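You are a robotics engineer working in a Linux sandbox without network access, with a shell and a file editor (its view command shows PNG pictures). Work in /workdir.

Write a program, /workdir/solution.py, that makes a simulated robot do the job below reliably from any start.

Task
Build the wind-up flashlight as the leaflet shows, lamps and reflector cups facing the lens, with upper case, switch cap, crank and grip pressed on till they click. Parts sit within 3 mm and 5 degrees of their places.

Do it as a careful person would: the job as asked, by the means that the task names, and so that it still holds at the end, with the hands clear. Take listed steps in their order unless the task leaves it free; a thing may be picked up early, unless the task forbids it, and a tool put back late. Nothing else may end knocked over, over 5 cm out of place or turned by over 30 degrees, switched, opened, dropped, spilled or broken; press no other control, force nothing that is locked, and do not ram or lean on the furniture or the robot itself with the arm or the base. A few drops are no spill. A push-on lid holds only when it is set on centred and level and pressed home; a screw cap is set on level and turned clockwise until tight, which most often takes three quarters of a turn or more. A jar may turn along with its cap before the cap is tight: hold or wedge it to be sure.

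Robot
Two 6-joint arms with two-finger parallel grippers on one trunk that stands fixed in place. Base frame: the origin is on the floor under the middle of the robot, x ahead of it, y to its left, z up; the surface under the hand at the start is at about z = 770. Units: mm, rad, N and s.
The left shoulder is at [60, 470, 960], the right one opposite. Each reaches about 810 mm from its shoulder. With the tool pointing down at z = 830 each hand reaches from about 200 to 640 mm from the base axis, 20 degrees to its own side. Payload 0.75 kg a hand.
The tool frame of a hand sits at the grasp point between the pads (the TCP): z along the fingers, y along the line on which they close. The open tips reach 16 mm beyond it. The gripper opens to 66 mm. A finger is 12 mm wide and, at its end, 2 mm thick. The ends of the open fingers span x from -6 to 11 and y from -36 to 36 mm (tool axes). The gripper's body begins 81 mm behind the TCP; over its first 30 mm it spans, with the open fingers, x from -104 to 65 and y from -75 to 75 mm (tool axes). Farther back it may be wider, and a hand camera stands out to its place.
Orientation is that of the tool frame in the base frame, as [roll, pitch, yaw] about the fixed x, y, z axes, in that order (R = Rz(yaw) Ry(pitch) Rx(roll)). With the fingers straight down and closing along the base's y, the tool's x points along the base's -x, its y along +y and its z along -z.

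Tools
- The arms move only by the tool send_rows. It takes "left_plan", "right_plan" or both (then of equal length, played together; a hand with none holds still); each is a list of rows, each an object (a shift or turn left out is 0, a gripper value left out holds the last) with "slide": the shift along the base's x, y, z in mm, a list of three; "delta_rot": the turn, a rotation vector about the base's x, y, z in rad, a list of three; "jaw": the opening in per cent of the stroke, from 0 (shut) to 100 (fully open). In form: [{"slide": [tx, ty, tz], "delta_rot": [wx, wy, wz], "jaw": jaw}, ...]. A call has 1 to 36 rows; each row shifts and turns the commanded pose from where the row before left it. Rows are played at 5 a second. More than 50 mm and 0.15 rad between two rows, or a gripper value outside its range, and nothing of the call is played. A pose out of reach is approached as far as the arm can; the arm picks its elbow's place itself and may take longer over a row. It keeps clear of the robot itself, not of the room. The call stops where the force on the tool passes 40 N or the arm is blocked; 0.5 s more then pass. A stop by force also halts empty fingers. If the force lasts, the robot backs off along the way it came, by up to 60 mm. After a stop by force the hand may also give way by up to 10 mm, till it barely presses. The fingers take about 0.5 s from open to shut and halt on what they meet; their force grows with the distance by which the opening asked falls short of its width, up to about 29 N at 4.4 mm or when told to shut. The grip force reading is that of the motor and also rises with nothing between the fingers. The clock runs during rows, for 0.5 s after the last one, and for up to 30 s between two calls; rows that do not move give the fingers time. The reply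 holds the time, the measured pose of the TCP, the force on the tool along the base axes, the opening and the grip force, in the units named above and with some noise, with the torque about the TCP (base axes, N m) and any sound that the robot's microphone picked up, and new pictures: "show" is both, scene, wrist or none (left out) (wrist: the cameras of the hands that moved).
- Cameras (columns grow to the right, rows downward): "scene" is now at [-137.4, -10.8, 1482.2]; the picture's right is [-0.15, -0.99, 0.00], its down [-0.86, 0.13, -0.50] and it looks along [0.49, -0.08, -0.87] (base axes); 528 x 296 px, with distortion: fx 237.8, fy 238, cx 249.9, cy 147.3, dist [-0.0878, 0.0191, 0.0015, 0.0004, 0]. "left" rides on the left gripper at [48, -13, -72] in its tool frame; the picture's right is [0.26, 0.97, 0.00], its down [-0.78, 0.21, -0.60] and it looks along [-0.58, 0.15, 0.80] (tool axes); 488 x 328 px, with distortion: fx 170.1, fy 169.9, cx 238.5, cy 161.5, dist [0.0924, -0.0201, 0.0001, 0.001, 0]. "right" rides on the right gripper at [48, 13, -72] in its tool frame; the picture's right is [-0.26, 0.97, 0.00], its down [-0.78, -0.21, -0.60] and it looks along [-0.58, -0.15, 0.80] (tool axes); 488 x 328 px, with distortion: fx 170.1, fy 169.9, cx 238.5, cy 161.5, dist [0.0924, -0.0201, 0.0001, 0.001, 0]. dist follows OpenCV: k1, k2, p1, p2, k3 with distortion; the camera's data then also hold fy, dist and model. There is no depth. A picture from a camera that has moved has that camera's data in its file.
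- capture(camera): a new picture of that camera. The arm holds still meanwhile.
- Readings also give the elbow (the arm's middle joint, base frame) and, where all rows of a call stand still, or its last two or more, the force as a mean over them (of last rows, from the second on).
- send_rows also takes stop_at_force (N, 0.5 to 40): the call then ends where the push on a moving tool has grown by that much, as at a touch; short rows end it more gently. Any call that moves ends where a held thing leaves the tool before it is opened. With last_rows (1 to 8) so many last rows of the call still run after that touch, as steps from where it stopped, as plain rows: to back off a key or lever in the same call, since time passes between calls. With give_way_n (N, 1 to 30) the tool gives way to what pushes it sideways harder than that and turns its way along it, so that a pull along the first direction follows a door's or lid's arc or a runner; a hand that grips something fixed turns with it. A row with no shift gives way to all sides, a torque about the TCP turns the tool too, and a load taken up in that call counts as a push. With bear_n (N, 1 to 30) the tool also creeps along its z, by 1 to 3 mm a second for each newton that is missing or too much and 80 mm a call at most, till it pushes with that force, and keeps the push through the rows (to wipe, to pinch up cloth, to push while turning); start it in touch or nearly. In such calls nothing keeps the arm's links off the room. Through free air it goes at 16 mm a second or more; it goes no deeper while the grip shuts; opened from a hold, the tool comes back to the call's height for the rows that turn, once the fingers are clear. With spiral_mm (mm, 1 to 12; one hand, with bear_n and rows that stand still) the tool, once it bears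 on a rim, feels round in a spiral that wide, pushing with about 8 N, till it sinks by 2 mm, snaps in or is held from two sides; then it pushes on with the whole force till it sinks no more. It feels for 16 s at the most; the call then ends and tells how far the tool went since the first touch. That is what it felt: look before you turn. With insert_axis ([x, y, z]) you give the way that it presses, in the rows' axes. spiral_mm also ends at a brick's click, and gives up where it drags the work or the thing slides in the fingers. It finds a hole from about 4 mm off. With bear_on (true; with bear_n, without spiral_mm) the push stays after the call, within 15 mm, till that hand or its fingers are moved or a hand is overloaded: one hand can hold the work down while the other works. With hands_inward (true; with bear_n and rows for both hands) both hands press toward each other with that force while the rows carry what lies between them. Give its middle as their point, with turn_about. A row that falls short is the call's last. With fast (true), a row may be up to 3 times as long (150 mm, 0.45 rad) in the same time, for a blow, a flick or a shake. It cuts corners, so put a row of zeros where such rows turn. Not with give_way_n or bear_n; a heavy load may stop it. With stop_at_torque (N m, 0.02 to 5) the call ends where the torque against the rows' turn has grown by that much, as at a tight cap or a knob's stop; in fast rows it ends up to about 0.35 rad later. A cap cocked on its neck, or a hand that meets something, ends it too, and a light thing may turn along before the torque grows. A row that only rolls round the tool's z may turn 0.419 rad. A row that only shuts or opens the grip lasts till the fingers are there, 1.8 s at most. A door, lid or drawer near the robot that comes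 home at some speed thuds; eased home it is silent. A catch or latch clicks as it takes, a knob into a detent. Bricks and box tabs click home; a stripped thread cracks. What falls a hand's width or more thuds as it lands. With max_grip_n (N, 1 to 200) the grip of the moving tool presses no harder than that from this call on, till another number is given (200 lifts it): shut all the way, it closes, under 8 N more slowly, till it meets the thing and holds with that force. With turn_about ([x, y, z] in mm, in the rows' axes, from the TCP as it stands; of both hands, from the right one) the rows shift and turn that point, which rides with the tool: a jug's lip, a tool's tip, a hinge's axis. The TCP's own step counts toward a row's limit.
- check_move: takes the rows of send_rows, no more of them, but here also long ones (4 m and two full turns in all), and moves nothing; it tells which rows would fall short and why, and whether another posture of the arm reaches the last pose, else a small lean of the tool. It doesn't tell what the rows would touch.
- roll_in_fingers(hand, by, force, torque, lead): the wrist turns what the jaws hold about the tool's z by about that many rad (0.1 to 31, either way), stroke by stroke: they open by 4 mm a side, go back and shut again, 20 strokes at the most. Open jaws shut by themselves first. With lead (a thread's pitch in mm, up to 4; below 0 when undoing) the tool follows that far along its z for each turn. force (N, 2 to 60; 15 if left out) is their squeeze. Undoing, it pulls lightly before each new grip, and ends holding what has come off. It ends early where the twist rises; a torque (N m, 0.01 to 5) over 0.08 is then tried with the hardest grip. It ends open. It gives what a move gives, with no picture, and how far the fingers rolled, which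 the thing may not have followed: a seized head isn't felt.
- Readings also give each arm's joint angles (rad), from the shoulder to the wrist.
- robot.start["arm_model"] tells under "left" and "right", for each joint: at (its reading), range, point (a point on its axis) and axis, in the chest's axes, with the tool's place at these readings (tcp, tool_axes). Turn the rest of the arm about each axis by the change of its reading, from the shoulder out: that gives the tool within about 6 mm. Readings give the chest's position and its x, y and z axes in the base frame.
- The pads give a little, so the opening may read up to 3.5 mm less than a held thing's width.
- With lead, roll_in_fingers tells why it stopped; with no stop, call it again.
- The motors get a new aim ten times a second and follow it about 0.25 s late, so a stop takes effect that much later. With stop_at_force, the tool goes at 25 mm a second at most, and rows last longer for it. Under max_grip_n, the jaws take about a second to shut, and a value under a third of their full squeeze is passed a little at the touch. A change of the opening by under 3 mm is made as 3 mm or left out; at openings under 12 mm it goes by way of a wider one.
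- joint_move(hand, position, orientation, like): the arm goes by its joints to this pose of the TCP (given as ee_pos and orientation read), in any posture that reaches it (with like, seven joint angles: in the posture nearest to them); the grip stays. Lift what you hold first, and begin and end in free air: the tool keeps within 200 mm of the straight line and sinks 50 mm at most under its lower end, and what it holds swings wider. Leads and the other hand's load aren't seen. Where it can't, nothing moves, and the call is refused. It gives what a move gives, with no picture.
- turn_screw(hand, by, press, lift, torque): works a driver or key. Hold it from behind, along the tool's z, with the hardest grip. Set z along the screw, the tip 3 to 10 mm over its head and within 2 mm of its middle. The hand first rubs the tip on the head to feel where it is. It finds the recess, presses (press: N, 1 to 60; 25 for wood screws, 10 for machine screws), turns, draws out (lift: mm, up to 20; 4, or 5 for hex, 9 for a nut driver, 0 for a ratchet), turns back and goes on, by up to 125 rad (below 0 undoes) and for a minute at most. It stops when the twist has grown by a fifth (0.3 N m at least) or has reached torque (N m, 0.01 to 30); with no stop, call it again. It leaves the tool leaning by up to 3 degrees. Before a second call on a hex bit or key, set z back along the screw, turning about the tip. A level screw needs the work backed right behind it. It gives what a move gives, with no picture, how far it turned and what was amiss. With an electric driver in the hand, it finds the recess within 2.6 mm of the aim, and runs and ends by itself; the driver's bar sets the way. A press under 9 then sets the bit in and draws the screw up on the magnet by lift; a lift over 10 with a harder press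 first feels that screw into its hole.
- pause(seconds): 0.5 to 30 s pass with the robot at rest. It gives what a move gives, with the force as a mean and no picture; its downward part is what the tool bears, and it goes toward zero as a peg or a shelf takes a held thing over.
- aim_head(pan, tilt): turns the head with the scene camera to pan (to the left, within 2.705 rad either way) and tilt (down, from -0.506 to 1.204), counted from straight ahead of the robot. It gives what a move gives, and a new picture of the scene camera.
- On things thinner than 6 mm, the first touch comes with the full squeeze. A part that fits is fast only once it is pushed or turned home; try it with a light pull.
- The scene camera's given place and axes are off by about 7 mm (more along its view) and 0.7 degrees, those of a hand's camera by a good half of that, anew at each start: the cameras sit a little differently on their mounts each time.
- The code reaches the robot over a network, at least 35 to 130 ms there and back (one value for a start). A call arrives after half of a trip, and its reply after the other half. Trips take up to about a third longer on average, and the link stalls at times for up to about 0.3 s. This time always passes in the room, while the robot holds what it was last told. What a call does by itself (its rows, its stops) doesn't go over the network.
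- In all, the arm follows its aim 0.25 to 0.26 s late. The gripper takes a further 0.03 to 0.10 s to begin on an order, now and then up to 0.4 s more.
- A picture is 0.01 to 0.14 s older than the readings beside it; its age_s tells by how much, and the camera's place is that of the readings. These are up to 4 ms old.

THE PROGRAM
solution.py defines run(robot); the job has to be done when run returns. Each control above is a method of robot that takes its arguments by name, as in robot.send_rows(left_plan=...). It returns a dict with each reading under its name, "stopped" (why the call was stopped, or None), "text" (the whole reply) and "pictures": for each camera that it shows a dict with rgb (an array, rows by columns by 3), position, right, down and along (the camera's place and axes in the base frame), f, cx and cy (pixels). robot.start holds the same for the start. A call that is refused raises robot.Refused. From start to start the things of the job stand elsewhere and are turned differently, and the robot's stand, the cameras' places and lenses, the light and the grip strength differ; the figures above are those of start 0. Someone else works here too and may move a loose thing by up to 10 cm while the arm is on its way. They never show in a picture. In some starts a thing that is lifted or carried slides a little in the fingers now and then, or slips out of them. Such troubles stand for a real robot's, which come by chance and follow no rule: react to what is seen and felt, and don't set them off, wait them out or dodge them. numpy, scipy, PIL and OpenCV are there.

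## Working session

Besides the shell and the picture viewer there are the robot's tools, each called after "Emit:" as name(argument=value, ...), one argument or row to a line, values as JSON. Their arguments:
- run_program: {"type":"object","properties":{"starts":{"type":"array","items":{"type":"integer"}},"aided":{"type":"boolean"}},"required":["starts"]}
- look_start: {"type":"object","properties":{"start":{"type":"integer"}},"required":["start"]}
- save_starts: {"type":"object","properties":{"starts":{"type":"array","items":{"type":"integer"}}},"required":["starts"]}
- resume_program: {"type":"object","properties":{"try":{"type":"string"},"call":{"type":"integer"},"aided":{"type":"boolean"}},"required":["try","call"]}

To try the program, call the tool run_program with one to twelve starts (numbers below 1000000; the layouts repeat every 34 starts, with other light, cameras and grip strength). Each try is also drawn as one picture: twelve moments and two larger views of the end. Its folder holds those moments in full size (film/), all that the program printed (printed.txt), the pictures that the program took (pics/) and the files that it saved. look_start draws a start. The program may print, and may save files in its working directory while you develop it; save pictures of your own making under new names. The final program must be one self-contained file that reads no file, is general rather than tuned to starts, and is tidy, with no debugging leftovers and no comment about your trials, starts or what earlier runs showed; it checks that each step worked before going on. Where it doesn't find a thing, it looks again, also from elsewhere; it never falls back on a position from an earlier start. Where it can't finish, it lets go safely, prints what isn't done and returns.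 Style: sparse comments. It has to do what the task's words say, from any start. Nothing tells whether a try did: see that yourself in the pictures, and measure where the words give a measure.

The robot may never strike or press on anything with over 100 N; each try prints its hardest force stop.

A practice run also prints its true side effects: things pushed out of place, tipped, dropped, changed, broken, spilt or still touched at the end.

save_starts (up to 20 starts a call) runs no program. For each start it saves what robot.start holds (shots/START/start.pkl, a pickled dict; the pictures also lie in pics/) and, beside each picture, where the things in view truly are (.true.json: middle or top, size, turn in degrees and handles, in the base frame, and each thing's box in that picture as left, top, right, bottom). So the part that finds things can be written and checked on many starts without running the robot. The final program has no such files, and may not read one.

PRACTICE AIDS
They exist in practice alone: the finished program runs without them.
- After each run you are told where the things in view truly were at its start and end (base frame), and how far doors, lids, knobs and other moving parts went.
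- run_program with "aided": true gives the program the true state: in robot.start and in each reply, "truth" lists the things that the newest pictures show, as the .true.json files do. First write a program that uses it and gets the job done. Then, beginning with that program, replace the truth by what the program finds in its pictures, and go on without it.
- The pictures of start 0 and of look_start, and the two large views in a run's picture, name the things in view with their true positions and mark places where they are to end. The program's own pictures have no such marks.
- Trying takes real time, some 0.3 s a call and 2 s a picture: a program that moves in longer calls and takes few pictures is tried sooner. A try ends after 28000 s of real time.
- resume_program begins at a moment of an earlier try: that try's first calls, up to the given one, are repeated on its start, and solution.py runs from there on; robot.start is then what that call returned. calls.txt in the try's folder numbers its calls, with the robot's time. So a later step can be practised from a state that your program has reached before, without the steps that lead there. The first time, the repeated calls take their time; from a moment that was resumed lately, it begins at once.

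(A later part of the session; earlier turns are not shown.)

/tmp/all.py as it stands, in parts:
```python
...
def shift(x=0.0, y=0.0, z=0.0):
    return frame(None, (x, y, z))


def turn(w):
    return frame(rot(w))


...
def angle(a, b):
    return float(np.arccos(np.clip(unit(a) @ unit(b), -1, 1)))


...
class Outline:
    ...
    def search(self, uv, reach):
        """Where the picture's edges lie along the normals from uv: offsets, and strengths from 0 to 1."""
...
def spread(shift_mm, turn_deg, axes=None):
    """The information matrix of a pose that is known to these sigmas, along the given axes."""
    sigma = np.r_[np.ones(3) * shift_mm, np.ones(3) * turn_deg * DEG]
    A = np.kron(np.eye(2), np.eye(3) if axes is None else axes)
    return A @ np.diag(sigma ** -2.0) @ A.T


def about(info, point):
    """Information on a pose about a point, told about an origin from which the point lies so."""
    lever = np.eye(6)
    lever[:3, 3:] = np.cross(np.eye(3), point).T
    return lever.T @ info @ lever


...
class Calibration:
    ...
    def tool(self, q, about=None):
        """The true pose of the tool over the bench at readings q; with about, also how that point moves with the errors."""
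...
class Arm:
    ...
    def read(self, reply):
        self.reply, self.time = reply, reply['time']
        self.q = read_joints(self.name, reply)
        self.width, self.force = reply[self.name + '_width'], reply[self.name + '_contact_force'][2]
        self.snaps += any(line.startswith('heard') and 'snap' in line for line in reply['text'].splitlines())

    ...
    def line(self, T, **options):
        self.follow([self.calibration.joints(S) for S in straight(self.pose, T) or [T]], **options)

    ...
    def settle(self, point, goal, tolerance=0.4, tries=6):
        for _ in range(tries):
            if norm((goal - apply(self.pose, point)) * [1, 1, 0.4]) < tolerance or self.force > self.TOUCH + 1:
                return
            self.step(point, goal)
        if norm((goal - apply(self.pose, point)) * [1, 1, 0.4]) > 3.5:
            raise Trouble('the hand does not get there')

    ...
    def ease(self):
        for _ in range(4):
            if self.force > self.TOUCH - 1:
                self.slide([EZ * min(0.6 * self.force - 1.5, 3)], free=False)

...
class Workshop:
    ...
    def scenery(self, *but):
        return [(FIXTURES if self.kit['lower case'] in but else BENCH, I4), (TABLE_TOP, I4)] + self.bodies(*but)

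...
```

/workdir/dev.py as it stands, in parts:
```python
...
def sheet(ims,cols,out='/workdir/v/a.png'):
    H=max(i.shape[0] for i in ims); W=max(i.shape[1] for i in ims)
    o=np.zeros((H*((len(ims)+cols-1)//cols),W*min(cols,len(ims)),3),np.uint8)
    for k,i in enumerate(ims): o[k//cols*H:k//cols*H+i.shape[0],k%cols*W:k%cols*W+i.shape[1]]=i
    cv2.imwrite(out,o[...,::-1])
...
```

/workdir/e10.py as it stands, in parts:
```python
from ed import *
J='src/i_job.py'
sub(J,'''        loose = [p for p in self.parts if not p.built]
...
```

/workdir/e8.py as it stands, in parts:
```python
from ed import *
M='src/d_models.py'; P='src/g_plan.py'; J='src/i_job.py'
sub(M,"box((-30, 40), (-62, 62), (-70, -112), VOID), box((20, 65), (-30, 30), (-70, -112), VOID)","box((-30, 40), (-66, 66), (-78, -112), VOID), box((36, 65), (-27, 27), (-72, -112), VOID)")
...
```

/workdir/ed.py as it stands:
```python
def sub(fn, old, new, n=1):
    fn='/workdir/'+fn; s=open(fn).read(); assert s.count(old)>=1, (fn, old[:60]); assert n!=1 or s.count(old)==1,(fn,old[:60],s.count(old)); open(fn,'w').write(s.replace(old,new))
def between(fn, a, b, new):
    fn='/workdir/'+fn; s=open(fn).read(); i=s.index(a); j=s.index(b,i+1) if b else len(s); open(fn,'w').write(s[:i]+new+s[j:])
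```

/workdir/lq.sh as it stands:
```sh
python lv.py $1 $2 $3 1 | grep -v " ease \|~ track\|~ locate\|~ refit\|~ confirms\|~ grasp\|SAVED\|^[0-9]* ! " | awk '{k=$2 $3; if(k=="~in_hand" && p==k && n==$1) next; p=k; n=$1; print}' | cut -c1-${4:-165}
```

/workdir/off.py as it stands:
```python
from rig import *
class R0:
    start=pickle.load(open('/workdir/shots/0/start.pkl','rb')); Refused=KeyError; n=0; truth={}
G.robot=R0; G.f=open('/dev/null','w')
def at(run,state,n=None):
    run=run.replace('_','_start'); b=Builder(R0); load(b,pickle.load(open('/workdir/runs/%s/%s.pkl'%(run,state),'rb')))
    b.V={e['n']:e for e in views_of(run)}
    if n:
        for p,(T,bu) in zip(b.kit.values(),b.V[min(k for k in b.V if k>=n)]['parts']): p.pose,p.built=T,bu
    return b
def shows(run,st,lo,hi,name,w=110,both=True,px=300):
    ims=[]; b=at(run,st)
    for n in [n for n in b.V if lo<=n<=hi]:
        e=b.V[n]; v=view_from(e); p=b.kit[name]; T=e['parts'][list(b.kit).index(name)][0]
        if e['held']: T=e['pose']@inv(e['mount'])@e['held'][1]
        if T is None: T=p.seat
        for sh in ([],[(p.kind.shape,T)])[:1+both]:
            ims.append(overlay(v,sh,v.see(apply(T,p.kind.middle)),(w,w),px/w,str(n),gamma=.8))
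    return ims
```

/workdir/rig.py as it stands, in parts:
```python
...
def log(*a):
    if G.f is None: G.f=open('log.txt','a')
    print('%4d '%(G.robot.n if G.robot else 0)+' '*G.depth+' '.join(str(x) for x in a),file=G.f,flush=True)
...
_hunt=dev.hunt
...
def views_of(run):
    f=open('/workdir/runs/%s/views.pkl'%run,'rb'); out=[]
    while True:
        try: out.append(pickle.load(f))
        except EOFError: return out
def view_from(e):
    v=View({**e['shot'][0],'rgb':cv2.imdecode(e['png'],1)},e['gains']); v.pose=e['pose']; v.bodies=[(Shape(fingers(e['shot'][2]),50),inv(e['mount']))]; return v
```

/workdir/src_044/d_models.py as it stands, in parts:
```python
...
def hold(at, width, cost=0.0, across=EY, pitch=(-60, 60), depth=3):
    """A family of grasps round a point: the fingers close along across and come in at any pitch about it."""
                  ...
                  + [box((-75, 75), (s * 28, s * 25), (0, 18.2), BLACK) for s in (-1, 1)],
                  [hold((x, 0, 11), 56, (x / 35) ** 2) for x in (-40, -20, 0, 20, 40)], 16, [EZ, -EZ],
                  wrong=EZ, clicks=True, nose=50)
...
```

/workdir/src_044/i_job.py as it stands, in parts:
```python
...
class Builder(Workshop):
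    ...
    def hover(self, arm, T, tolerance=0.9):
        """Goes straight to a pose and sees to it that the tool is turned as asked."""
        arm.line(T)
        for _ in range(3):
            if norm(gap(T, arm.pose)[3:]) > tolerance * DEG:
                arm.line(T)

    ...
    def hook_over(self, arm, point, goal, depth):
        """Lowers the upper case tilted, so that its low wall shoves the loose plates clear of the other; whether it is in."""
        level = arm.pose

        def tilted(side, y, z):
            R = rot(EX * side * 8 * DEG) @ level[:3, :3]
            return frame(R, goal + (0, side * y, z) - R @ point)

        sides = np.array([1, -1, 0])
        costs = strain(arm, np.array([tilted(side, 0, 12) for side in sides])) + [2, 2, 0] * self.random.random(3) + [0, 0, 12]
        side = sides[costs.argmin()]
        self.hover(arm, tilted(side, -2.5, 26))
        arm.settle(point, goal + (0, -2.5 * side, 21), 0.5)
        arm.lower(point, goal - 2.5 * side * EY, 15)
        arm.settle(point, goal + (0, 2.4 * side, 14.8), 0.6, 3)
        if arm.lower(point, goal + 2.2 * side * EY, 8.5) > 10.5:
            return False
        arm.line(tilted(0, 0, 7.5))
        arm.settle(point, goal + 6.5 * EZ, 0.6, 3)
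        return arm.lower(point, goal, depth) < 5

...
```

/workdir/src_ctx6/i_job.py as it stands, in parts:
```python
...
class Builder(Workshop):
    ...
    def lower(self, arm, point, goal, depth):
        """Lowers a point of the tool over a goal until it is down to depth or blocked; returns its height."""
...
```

```bash
cd /workdir; python - <<'EOF'
from ed import *
J='src/i_job.py'
between(J,'''        self.hover(arm, tilted(side, -2.5, 26))''','''        arm.line(tilted(0, 0, 7.5))''','''        self.hover(arm, tilted(side, -3.5, 26))
        arm.settle(point, goal + (0, -3.5 * side, 21), 0.5)
        arm.lower(point, goal - 3.5 * side * EY, 16)
        for y in side * np.array([2.3, 2.8, 1.5]):
            arm.ease()
            arm.settle(point, goal + (0, y, 16.2), 0.6, 4)
            if arm.lower(point, goal + y * EY, 8.5) < 9.2:
                break
        else:
            return False
''')
sub(J,"rot(EX * side * 8 * DEG)","rot(EX * side * 9 * DEG)")
sub('src/d_models.py',"[hold((x, 0, 11), 56, (x / 35) ** 2) for x in (-40, -20, 0, 20, 40)]","[hold((x, 0, 11), 56, ((x - 25) / 30) ** 2) for x in (-30, -10, 10, 25, 40)]")
EOF
a=$(grep "BUILD crank" runs/044_start122/log.txt | awk '{print $1}'); sh lq.sh 044_122 $a $((a+265)) 175 | grep -v "in_hand\| grip [0-9-]"
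```

```text
749 < track True switch cap@51.9,1.0,44.3 t0 TRUE 52.0,1.0,45.0 t0 mis 0.3,0.2,0.2
749 ==== DONE switch cap@51.9,1.0,44.3 t0 TRUE 52.0,1.0,45.0 t0 mis 0.3,0.2,0.2
749 ==== BUILD crank robot time 1519 real 1751 cpu 227 MB 367
756 ~ inspect crank sup 0.32/0.24 n578 at -16.6,-184.1,-1.6 t90.1  TRUE -17.0,-183.0,-2.0 t90
756 < inspect True crank@-16.6,-184.1,-1.5 t90 TRUE -17.0,-183.0,-2.0 t90
756 > is_free . T(192.7,-85.3,8.8 l90)
762 < is_free True
762 > grasp right crank@-16.6,-184.1,-1.5 t90 T(-19.6,13.0,10.6 l90) 5.60 0.00
768 r lower -21.2,-184.2,7.3 z 7.3|2 4.9|2 2.6|-1 2.1|2 -0.4|1 -3.1|2 > -21.0,-183.9 w11.6
777 > put_down right T(192.7,-85.3,8.8 l90)
782 r lower 215.5,-87.2,12.2 z 12.2|2 9.0|1 6.6|2 6.3|10 > 215.4,-88.0 w5.0
799 ~ inspect crank sup 0.37/0.24 n581 at 219.2,-90.4,8.0 t89.9  TRUE 220.0,-90.0,7.0 t90
799 < inspect True crank@219.2,-90.4,7.9 t90 TRUE 220.0,-90.0,7.0 t90
799 > is_free . T(40.1,-88.6,1.4 l9)
805 < is_free True
805 > grasp right crank@219.2,-90.4,7.9 t90 T(-52.5,12.1,28.6 l53) 4.00 0.00
807 PRINT crank: the crank is no longer there
814 ~ inspect crank sup 0.00/0.24 n584 at 219.4,-90.3,7.9 t90.0  TRUE 155.0,-46.0,7.0 t90
814 < inspect False crank@219.2,-90.4,7.9 t90 TRUE 155.0,-46.0,7.0 t90
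820 < inspect True crank@155.2,-46.7,7.4 t90 TRUE 155.0,-46.0,7.0 t90
820 > is_free . T(-14.9,-84.6,1.4 l9)
827 < is_free True
827 > grasp right crank@155.2,-46.7,7.4 t90 T(-52.5,11.3,29.5 l46) 4.00 0.00
834 r lower 183.5,-55.8,16.3 z 16.3|1 13.7|1 12.6|1 8.9|1 7.1|1 6.2|1 > 183.3,-54.8 w9.6
844 > put_down right T(-14.9,-84.6,1.4 l9)
849 r lower 12.0,-132.7,22.5 z 22.5|0 20.1|-0 17.3|0 14.4|1 11.3|4 > 12.2,-132.9 w4.3
865 ~ inspect crank sup 0.36/0.24 n615 at -2.1,-108.3,8.1 t8.1  TRUE -2.0,-108.0,9.0 t9
865 < inspect True crank@-2.1,-108.3,8.2 t8 TRUE -2.0,-108.0,9.0 t9
865 > grasp right crank@-2.1,-108.3,8.2 t8 T(-1.3,0.0,21.9 l8) 17.60 0.00
872 r lower -14.3,-86.4,15.5 z 15.5|1 12.9|1 11.9|2 10.1|1 7.0|1 > -13.3,-87.7 w23.1
885 > confirms right T(4.5,0.2,25.9 l2) T(2.3,0.0,22.5 l6)
889 < confirms True
891 > descend right 4.5,0.3,25.9 17.9,0.2,42.2 0.00
895 r lower 11.8,1.1,64.6 z 64.6|6 64.1|6 64.1|4 64.0|7 > 12.7,0.3 w16.5
899 r feel_round 7.1,-0.3,57.2 z 57.2|3 > 7.1,-0.3 w16.5 the right tool went since the first touch: [-0.6, 5.6, -6.9] | stopped in row 2 (right hand): it sank and bears again,
899 < descend False
904 > confirms right T(7.6,0.1,27.4 l7) T(4.5,0.3,25.9 l2)
908 < confirms True
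910 > descend right 7.7,0.1,27.4 17.9,0.7,42.2 0.00
917 r lower 11.5,1.0,66.6 z 66.6|7 > 11.5,1.0 w16.5
918 r feel_round 10.0,2.2,65.9 z 65.9|5 > 10.0,2.2 w16.5 the right tool went since the first touch: [1.3, 1.4, -0.7]
918 < descend False
928 > descend right 7.8,0.1,27.5 18.0,0.2,42.3 0.00
935 r lower 10.4,2.3,66.1 z 66.1|7 > 10.4,2.3 w16.5
936 r feel_round 5.3,2.7,57.3 z 57.3|3 > 5.3,2.7 w16.5 the right tool went since the first touch: [0.5, 4.9, -8.7] | stopped in row 2 (right hand): it sank and bears again, or
936 < descend False
939 PRINT crank: the crank does not find its seat
945 r lower -109.2,-109.9,22.8 z 22.8|1 22.4|0 19.9|1 17.7|2 14.4|6 > -108.8,-111.3 w16.5
960 LOOSEN 7
963 ~ inspect crank sup 0.14/0.24 n614 at -71.1,-110.2,8.1 t9.0  TRUE -71.0,-117.0,9.0 t9
963 < inspect True crank@-71.6,-117.1,8.2 t8 TRUE -71.0,-117.0,9.0 t9
963 > grasp right crank@-71.6,-117.1,8.2 t8 T(-2.9,0.0,21.7 l15) 17.60 0.00
969 r lower -95.7,-108.8,16.4 z 16.4|2 15.6|1 13.1|2 11.0|2 7.7|1 > -95.0,-109.4 w23.8
981 > descend right 2.5,-0.1,22.3 17.8,0.2,42.3 0.00
988 r lower 17.5,-1.2,58.6 z 58.6|0 58.0|2 55.6|2 54.4|1 51.9|2 50.8|5 50.7|7 > 17.3,0.7 w16.8
994 < descend True
995 r push 17.4,0.7,50.5 z 50.5|7 50.1|12 49.8|16 49.0|18 49.2|12 49.4|4 > 17.3,0.7 w16.8 heard: snap
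1000 < push True
1012 < track True crank@42.6,0.4,53.3 t1 TRUE 42.0,1.0,54.0 t2 mis 0.9,-0.1,1.2
1012 ==== DONE crank@42.6,0.4,53.3 t1 TRUE 42.0,1.0,54.0 t2 mis 0.9,-0.1,1.2
1012 ==== BUILD grip robot time 2039 real 2227 cpu 288 MB 367
```

```bash
cd /workdir; python lv.py 044_122 876 960 1 | grep "in_hand\|confirms\|grip\|inspect" | cut -c1-140; cat > t69.py <<'EOF'
from off import *
ims=shows(sys.argv[1],sys.argv[2],int(sys.argv[3]),int(sys.argv[4]),sys.argv[5],w=int(sys.argv[6]),both=len(sys.argv)>7,px=280)
sheet(ims[:16],4)
EOF
python t69.py 044_122 s11 884 930 crank 150
```

```text
880 r grip -15.0,-86.2,7.5 z 7.5|2 > -15.0,-86.2 w16.8
885 ~ in_hand crank sup 0.03/0.24 n156 at 41.3,0.0,84.3 t0.4  TRUE 41.0,0.0,71.0 t18
885 ~ in_hand crank sup 0.27/0.24 n159 at 43.9,-1.2,78.6 t5.2  TRUE 41.0,0.0,71.0 t18
885 > confirms right T(4.5,0.2,25.9 l2) T(2.3,0.0,22.5 l6)
887 ~ confirms crank sup 0.25/0.24 n159 at 43.7,-50.4,104.4 t5.0  TRUE 41.0,-49.0,97.0 t18
887 ~ confirms crank sup 0.06/0.24 n152 at 41.2,-49.8,109.6 t1.4  TRUE 41.0,-49.0,97.0 t18
889 < confirms True
891 ~ in_hand crank sup 0.27/0.24 n158 at 43.4,-0.6,70.0 t0.3  TRUE 41.0,1.0,63.0 t13
891 ~ in_hand crank sup 0.29/0.24 n159 at 43.3,-0.5,69.4 t0.8  TRUE 41.0,1.0,63.0 t13
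904 ~ in_hand crank sup 0.07/0.24 n159 at 43.7,1.0,83.5 t0.4  TRUE 35.0,0.0,100.0 t48
904 ~ in_hand crank sup 0.14/0.24 n162 at 45.5,2.6,84.3 t6.0  TRUE 35.0,0.0,100.0 t48
904 > confirms right T(7.6,0.1,27.4 l7) T(4.5,0.3,25.9 l2)
906 ~ confirms crank sup 0.10/0.24 n164 at 45.6,-47.7,107.8 t6.0  TRUE 35.0,-50.0,124.0 t48
906 ~ confirms crank sup 0.05/0.24 n159 at 43.7,-49.5,106.9 t0.1  TRUE 35.0,-50.0,124.0 t48
908 < confirms True
910 ~ in_hand crank sup 0.13/0.24 n164 at 43.6,1.3,71.8 t0.4  TRUE 35.0,-1.0,88.0 t42
910 ~ in_hand crank sup 0.15/0.24 n165 at 43.3,1.7,70.8 t0.4  TRUE 35.0,-1.0,88.0 t42
926 ~ in_hand crank sup 0.11/0.24 n164 at 43.3,0.4,79.4 t0.6  TRUE 35.0,-3.0,96.0 t42
926 ~ in_hand crank sup 0.13/0.24 n157 at 40.8,-4.0,80.8 t2.1  TRUE 35.0,-3.0,96.0 t42
928 ~ in_hand crank sup 0.10/0.24 n164 at 43.7,-1.5,68.5 t0.4  TRUE 35.0,-5.0,86.0 t41
928 ~ in_hand crank sup 0.16/0.24 n186 at 42.2,-0.8,76.5 t16.8  TRUE 35.0,-5.0,86.0 t41
940 r grip 3.9,3.8,74.8 z 74.8|-1 > 3.9,3.8 w16.5
952 r grip -108.0,-111.7,14.2 z 14.2|0 > -108.0,-111.7 w24.8
```

View /workdir/v/a.png

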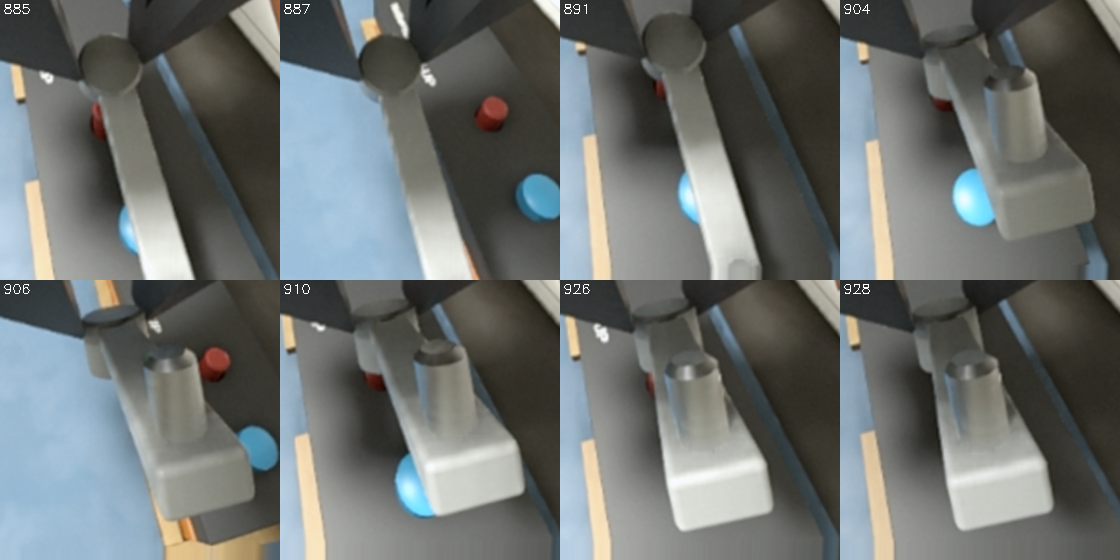

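```bash
cd /workdir; cat > t70.py <<'EOF'
from off import *
run,st,name=sys.argv[1:4]
b=at(run,st); p=b.kit[name]; H0=None
for n in map(int,sys.argv[4:]):
    e=b.V[n]; v=view_from(e); v.pose=e['tool']@e['mount']; tool=e['tool']
    for q,(T,bu) in zip(b.kit.values(),e['parts']): q.pose,q.built=T,bu
    H=e['held'][1] if H0 is None else H0; H0=H
    out=[]; t=time.time()
    for a in np.arange(-56,57,8):
        S=shift(*PAD-4*EZ)@turn(EY*a*DEG)@shift(*-PAD+4*EZ)@H
        info=about(spread([3,.4,3],[1.5,4,3],tool[:3,:3]),tool[:3,:3]@(PAD-S[:3,3]))
        f=dev._hunt([v],p.kind.shape,tool@S,info,b.scenery(p),4) if hasattr(dev,'_hunt') else rig_hunt([v],p.kind.shape,tool@S,info,b.scenery(p),4)
        out.append('%d:%.2f/%d(t%.0f)'%(a,f.support,f.count,angle(f.T[:3,2],EZ)/DEG))
    print(n,'%.1fs'%(time.time()-t),' '.join(out))
EOF
sed -i 's/^from off import \*/from off import *\nimport rig; rig_hunt=rig._hunt/' t70.py; python t70.py 044_122 s11 crank 885 887 891 904 910 928; python t70.py 044_122 s11 crank 979 981 2>&1 | tail -2;  cat runs/044_*/log.txt | grep "~ in_hand" | awk '{k=$4 ($5=="sup"?"":$5); s=($5=="sup"?$6:$7); key=FILENAME $1 k; if(key==pk){v=substr(s,1,4); if(pv>v)v=pv; print k, v, substr(s,6,4)}; pk=key; pv=substr(s,1,4)}' | sort -k1,1 -k2,2n | awk '{a[$1]=a[$1] " " $2; n[$1]++; p[$1]=$3} END{for(k in a){split(a[k],x," "); print k, p[k], "n" n[k], x[1],x[2],x[3],x[4],x[5], "med", x[int(n[k]/2)]}}'
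```

```text
885 1.3s -56:0.15/150(t56) -48:0.13/184(t48) -40:0.14/207(t41) -32:0.11/181(t32) -24:0.16/167(t24) -16:0.16/168(t15) -8:0.27/159(t8) 0:0.27/154(t1) 8:0.23/154(t6) 16:0.18/180(t15) 24:0.13/203(t26) 32:0.08/207(t35) 40:0.04/98(t45) 48:0.04/115(t47) 56:0.10/132(t50)
887 1.4s -56:0.07/236(t55) -48:0.10/230(t47) -40:0.11/205(t40) -32:0.14/188(t32) -24:0.23/174(t22) -16:0.12/167(t16) -8:0.20/165(t10) 0:0.24/155(t2) 8:0.12/178(t8) 16:0.14/200(t13) 24:0.12/210(t22) 32:0.06/205(t30) 40:0.05/210(t34) 48:0.04/210(t43) 56:0.05/183(t50)
891 1.4s -56:0.18/134(t51) -48:0.10/156(t42) -40:0.16/187(t36) -32:0.16/180(t27) -24:0.20/168(t18) -16:0.20/170(t11) -8:0.27/160(t3) 0:0.26/152(t3) 8:0.23/154(t11) 16:0.17/171(t19) 24:0.18/189(t25) 32:0.15/203(t31) 40:0.05/135(t53) 48:0.11/92(t57) 56:0.10/88(t58)
904 1.3s -56:0.04/203(t52) -48:0.08/229(t42) -40:0.09/215(t35) -32:0.08/186(t27) -24:0.07/227(t18) -16:0.06/216(t10) -8:0.04/198(t1) 0:0.06/203(t9) 8:0.04/222(t16) 16:0.19/176(t22) 24:0.16/205(t32) 32:0.20/206(t42) 40:0.20/191(t49) 48:0.19/200(t49) 56:0.11/99(t60)
910 1.4s -56:0.02/140(t56) -48:0.09/158(t48) -40:0.10/174(t41) -32:0.06/206(t33) -24:0.07/219(t25) -16:0.06/220(t15) -8:0.08/190(t6) 0:0.11/160(t1) 8:0.07/211(t11) 16:0.07/205(t17) 24:0.09/209(t29) 32:0.15/208(t34) 40:0.18/202(t41) 48:0.09/158(t46) 56:0.12/140(t52)
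928 1.4s -56:0.15/134(t59) -48:0.12/147(t51) -40:0.13/151(t42) -32:0.13/178(t32) -24:0.13/218(t27) -16:0.04/227(t17) -8:0.07/182(t9) 0:0.08/202(t3) 8:0.07/163(t8) 16:0.13/181(t17) 24:0.09/190(t22) 32:0.13/206(t33) 40:0.08/181(t42) 48:0.07/190(t48) 56:0.13/148(t50)
979 1.5s -56:0.11/171(t54) -48:0.10/187(t47) -40:0.13/208(t38) -32:0.16/193(t30) -24:0.14/189(t23) -16:0.13/170(t15) -8:0.14/167(t8) 0:0.21/183(t3) 8:0.16/208(t11) 16:0.18/204(t14) 24:0.14/212(t21) 32:0.11/201(t30) 40:0.10/206(t32) 48:0.08/107(t46) 56:0.09/170(t59)
981 1.4s -56:0.14/132(t55) -48:0.16/141(t47) -40:0.14/164(t41) -32:0.18/187(t32) -24:0.14/181(t23) -16:0.17/175(t16) -8:0.16/171(t5) 0:0.25/185(t3) 8:0.27/195(t5) 16:0.24/211(t12) 24:0.17/213(t19) 32:0.10/207(t26) 40:0.08/108(t43) 48:0.06/161(t53) 56:0.08/178(t58)
dynamo 0.21 n20 0.16 0.16 0.18 0.18 0.18 med 0.21
reflector 0.32 n26 0.15 0.16 0.16 0.17 0.18 med 0.26
switchcap 0.15 n20 0.12 0.19 0.23 0.24 0.25 med 0.27
firstcell 0.15 n49 0.10 0.10 0.12 0.13 0.13 med 0.20
uppercase 0.18 n46 0.22 0.24 0.27 0.27 0.28 med 0.36
smallgear 0.26 n20 0.21 0.24 0.26 0.27 0.27 med 0.32
lampboard 0.15 n20 0.14 0.15 0.17 0.21 0.22 med 0.26
drivegear 0.15 n21 0.14 0.15 0.16 0.17 0.18 med 0.19
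middlegear 0.15 n20 0.19 0.24 0.26 0.27 0.27 med 0.29
lens 0.33 n26 0.13 0.18 0.19 0.22 0.23 med 0.31
crank 0.24 n54 0.13 0.14 0.15 0.16 0.20 med 0.33
grip 0.18 n28 0.16 0.17 0.17 0.17 0.17 med 0.31
```

```bash
cd /workdir; cat > t71.py <<'EOF'
from off import *
import re
for d in sorted(glob.glob('runs/04[14]_*')+glob.glob('runs/039_*')):
    L=open(d+'/log.txt').read().split('\n'); ns=[int(l.split()[0]) for l in L if '> descend' in l and ' 42.' in l]
    if not ns: continue
    E={e['n']:e for e in views_of(d[5:]) if e['held'] and e['held'][0]=='crank'}
    o=[]
    for n in ns[:3]:
        if n not in E: continue
        l=[x for x in L if x.startswith('%4d'%n) and 'in_hand crank' in x][0]
        m=re.search(r'sup (\S+)/\S+ n(\d+).* t(\S+) +TRUE \S+ t(\d+)',l)
        o.append('%s armx%.1f sup%s n%s t%s/%s'%(E[n]['arm'][0],-E[n]['held'][1][0,0],*m.groups()))
    print(d[5:],' | '.join(o))
EOF
python t71.py; for r in 127 128; do a=$(grep "BUILD crank" runs/044_start$r/log.txt | awk '{print $1}'); echo == $r; sh lq.sh 044_$r $((a+1)) $((a+115)) 175 | grep -v "in_hand\| grip [0-9-]\|is_free\|~ insp"; done
```

```text
041_start103 
== 127
893 < inspect True crank@281.7,-135.0,5.2 t92 TRUE 282.0,-136.0,5.0 t96
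899 > grasp right crank@281.7,-135.0,5.2 t92 T(-19.6,13.0,10.6 l90) 5.60 0.00
905 r lower 284.7,-133.1,12.8 z 12.8|2 10.8|2 8.2|3 5.7|3 3.5|3 1.4|3 > 285.3,-132.8 w11.9
914 > put_down right T(192.7,-85.3,8.8 l90)
919 r lower 214.8,-88.0,12.7 z 12.7|2 10.0|3 6.7|1 4.8|4 4.8|8 > 214.5,-87.4 w5.0
935 < inspect True crank@218.9,-89.5,7.9 t90 TRUE 220.0,-90.0,7.0 t90
942 > grasp right crank@218.9,-89.5,7.9 t90 T(-52.5,12.1,28.6 l53) 4.00 0.00
949 r lower 245.1,-98.0,18.2 z 18.2|1 15.9|2 13.5|2 11.6|2 9.0|3 9.0|11 > 246.5,-99.8 w9.2
954 PRINT crank: the fingers are blocked
968 < inspect True crank@219.0,-89.8,8.2 t90 TRUE 220.0,-90.0,7.0 t90
975 > grasp right crank@219.0,-89.8,8.2 t90 T(-52.5,11.3,29.5 l46) 4.00 0.00
982 r lower 246.5,-98.9,17.2 z 17.2|2 14.8|2 13.4|2 10.7|2 8.5|3 6.4|2 > 246.9,-98.6 w9.2
991 > put_down right T(-14.9,-84.6,1.4 l9)
996 r lower 11.7,-132.2,18.6 z 18.6|2 15.7|1 13.9|2 11.8|2 > 11.2,-131.3 w4.3
== 128
706 < inspect True crank@129.7,-89.1,7.6 t91 TRUE 130.0,-91.0,7.0 t90
713 > grasp right crank@129.7,-89.1,7.6 t91 T(-52.5,11.3,29.5 l46) 4.00 0.00
720 r lower 106.8,-108.1,16.5 z 16.5|2 13.9|3 11.6|3 9.2|2 8.9|8 > 106.8,-106.7 w10.5
724 PRINT crank: the fingers are blocked
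737 < inspect True crank@129.6,-89.1,7.5 t90 TRUE 130.0,-90.0,7.0 t90
743 > grasp right crank@129.6,-89.1,7.5 t90 T(-52.5,11.3,29.5 l46) 4.00 0.00
750 r lower 107.6,-107.0,18.2 z 18.2|-2 18.2|-0 15.9|3 12.6|3 10.1|2 8.6|3 8.8|9 > 106.9,-106.4 w9.0
756 PRINT crank: the fingers are blocked
769 < inspect True crank@130.5,-88.9,7.4 t90 TRUE 131.0,-90.0,7.0 t90
776 > grasp right crank@130.5,-88.9,7.4 t90 T(-18.7,12.9,10.6 l90) 5.60 0.00
783 r lower 134.5,-86.8,15.1 z 15.1|2 13.5|2 11.0|2 9.4|2 7.2|2 4.7|2 > 134.4,-86.1 w11.2
795 > put_down right T(7.1,-132.1,8.8 l90)
800 r lower -1.6,-111.1,10.2 z 10.2|1 7.6|2 5.6|3 5.5|4 5.5|5 5.5|6 > -3.4,-111.5 w4.7
```

```bash
cd /workdir; sed -i "s/and ' 42.' in l/and re.search(r',4[1-3]\\\\.\\\\d 0.00',l)/" t71.py; python t71.py;  a=$(grep "BUILD refl" runs/044_start124/log.txt | awk '{print $1}'); sh lq.sh 044_124 $((a+1)) $((a+297)) 150 | grep -v "in_hand\| grip [0-9-]\|is_free\|~ insp\|~ right"
```

```text
039_start70 l armx0.8 sup0.47 n216 t0.6/1
039_start71 l armx-0.9 sup0.41 n146 t0.6/1
039_start75 l armx0.7 sup0.45 n198 t0.3/2
039_start77 l armx-0.9 sup0.37 n135 t0.9/1
039_start82 r armx-0.9 sup0.31 n98 t0.8/2
039_start87 l armx-1.0 sup0.34 n151 t0.3/0
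039_start89 r armx-1.0 sup0.35 n181 t0.1/1
039_start97 l armx-0.8 sup0.40 n85 t0.3/3
041_start103 l armx-0.8 sup0.54 n83 t0.1/1
041_start107 r armx-1.0 sup0.28 n205 t0.4/1
041_start108 r armx1.0 sup0.21 n180 t0.4/1
041_start112 r armx-0.9 sup0.28 n95 t0.1/1
041_start115 l armx-1.0 sup0.33 n159 t0.3/0
041_start118 r armx1.0 sup0.16 n186 t0.3/0
041_start119 l armx-0.9 sup0.31 n149 t0.2/0
044_start122 r armx1.0 sup0.27 n158 t0.3/13 | r armx1.0 sup0.13 n164 t0.4/42 | r armx1.0 sup0.10 n164 t0.4/41
044_start124 r armx1.0 sup0.22 n200 t1.0/1
044_start125 l armx0.9 sup0.37 n222 t0.5/1
044_start127 r armx1.0 sup0.18 n193 t0.2/1
044_start128 r armx1.0 sup0.15 n155 t0.1/3
044_start129 r armx-1.0 sup0.27 n201 t0.2/0
044_start130 r armx-0.9 sup0.21 n105 t0.4/1
044_start133 l armx-1.0 sup0.27 n161 t0.5/0
044_start135 l armx-1.0 sup0.26 n162 t0.2/0
044_start153 l armx-1.0 sup0.26 n144 t0.1/2
453 > take_stock .
453 < take_stock -
459 < inspect False reflector@None TRUE 250.0,76.0,-3.0 t90
466 < inspect False reflector@None TRUE 250.0,76.0,-3.0 t90
473 < inspect False reflector@None TRUE 250.0,76.0,-3.0 t90
480 < inspect False reflector@None TRUE 250.0,76.0,-3.0 t90
487 < inspect False reflector@None TRUE 250.0,76.0,-3.0 t90
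493 < inspect False reflector@None TRUE 250.0,76.0,-3.0 t90
500 < inspect False reflector@None TRUE 250.0,76.0,-3.0 t90
500 > survey
538 > take_stock .
538 < take_stock -
544 < inspect False reflector@341.7,84.8,6.5 t0 TRUE 250.0,76.0,-3.0 t90
551 < inspect True reflector@351.4,82.0,5.3 t1 TRUE 250.0,76.0,-3.0 t90
551 > make_room reflector@351.4,82.0,5.3 t1
551 PRINT reflector: the reflector cannot be grasped
558 < inspect False reflector@351.4,82.0,5.3 t1 TRUE 250.0,76.0,-3.0 t90
565 < inspect False reflector@None TRUE 250.0,76.0,-3.0 t90
565 > survey
603 LOOSEN 7
603 > take_stock .
603 < take_stock -
609 < inspect True reflector@250.1,76.7,-3.1 t90 TRUE 250.0,76.0,-3.0 t90
616 > grasp right reflector@250.1,76.7,-3.1 t90 T(-11.0,0.0,31.9 l60) . 0.00
625 r lower 250.2,68.4,4.1 z 4.1|-2 4.4|-0 4.6|0 4.4|-3 4.6|-0 3.7|1 1.4|2 -0.7|2 -2.5|2 -5.8|4 > 250.6,68.1 w53.8
638 > put_down right T(245.0,-38.0,0.0 l0)
643 r lower 242.3,-38.8,31.3 z 31.3|0 28.1|2 26.2|2 24.4|3 24.3|3 24.4|7 > 242.9,-36.7 w46.7
662 < inspect True reflector@244.2,-39.0,15.6 t0 TRUE 244.0,-39.0,15.0 t180
662 > grasp right reflector@244.2,-39.0,15.6 t0 T(2.1,0.0,37.8 l8) . 0.00
668 r lower 244.2,-39.9,30.6 z 30.6|2 29.4|2 25.3|2 23.6|2 22.2|2 > 244.1,-39.8 w53.8
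681 > descend right -3.2,0.1,37.7 60.2,0.7,3.5 0.00
689 r lower 60.1,0.5,41.4 z 41.4|-0 40.3|6 39.2|2 37.8|2 34.9|1 31.5|0 29.4|0 27.4|1 27.1|2 26.4|7 > 58.9,1.9 w46.7
698 < descend True
712 < track True reflector@59.9,1.3,19.9 t0 TRUE 60.0,2.0,19.0 t180 mis 0.9,0.7,0.4
712 ==== DONE reflector@59.9,1.3,19.9 t0 TRUE 60.0,2.0,19.0 t180 mis 0.9,0.7,0.4
712 ==== BUILD lens robot time 1856 real 1888 cpu 328 MB 389
```

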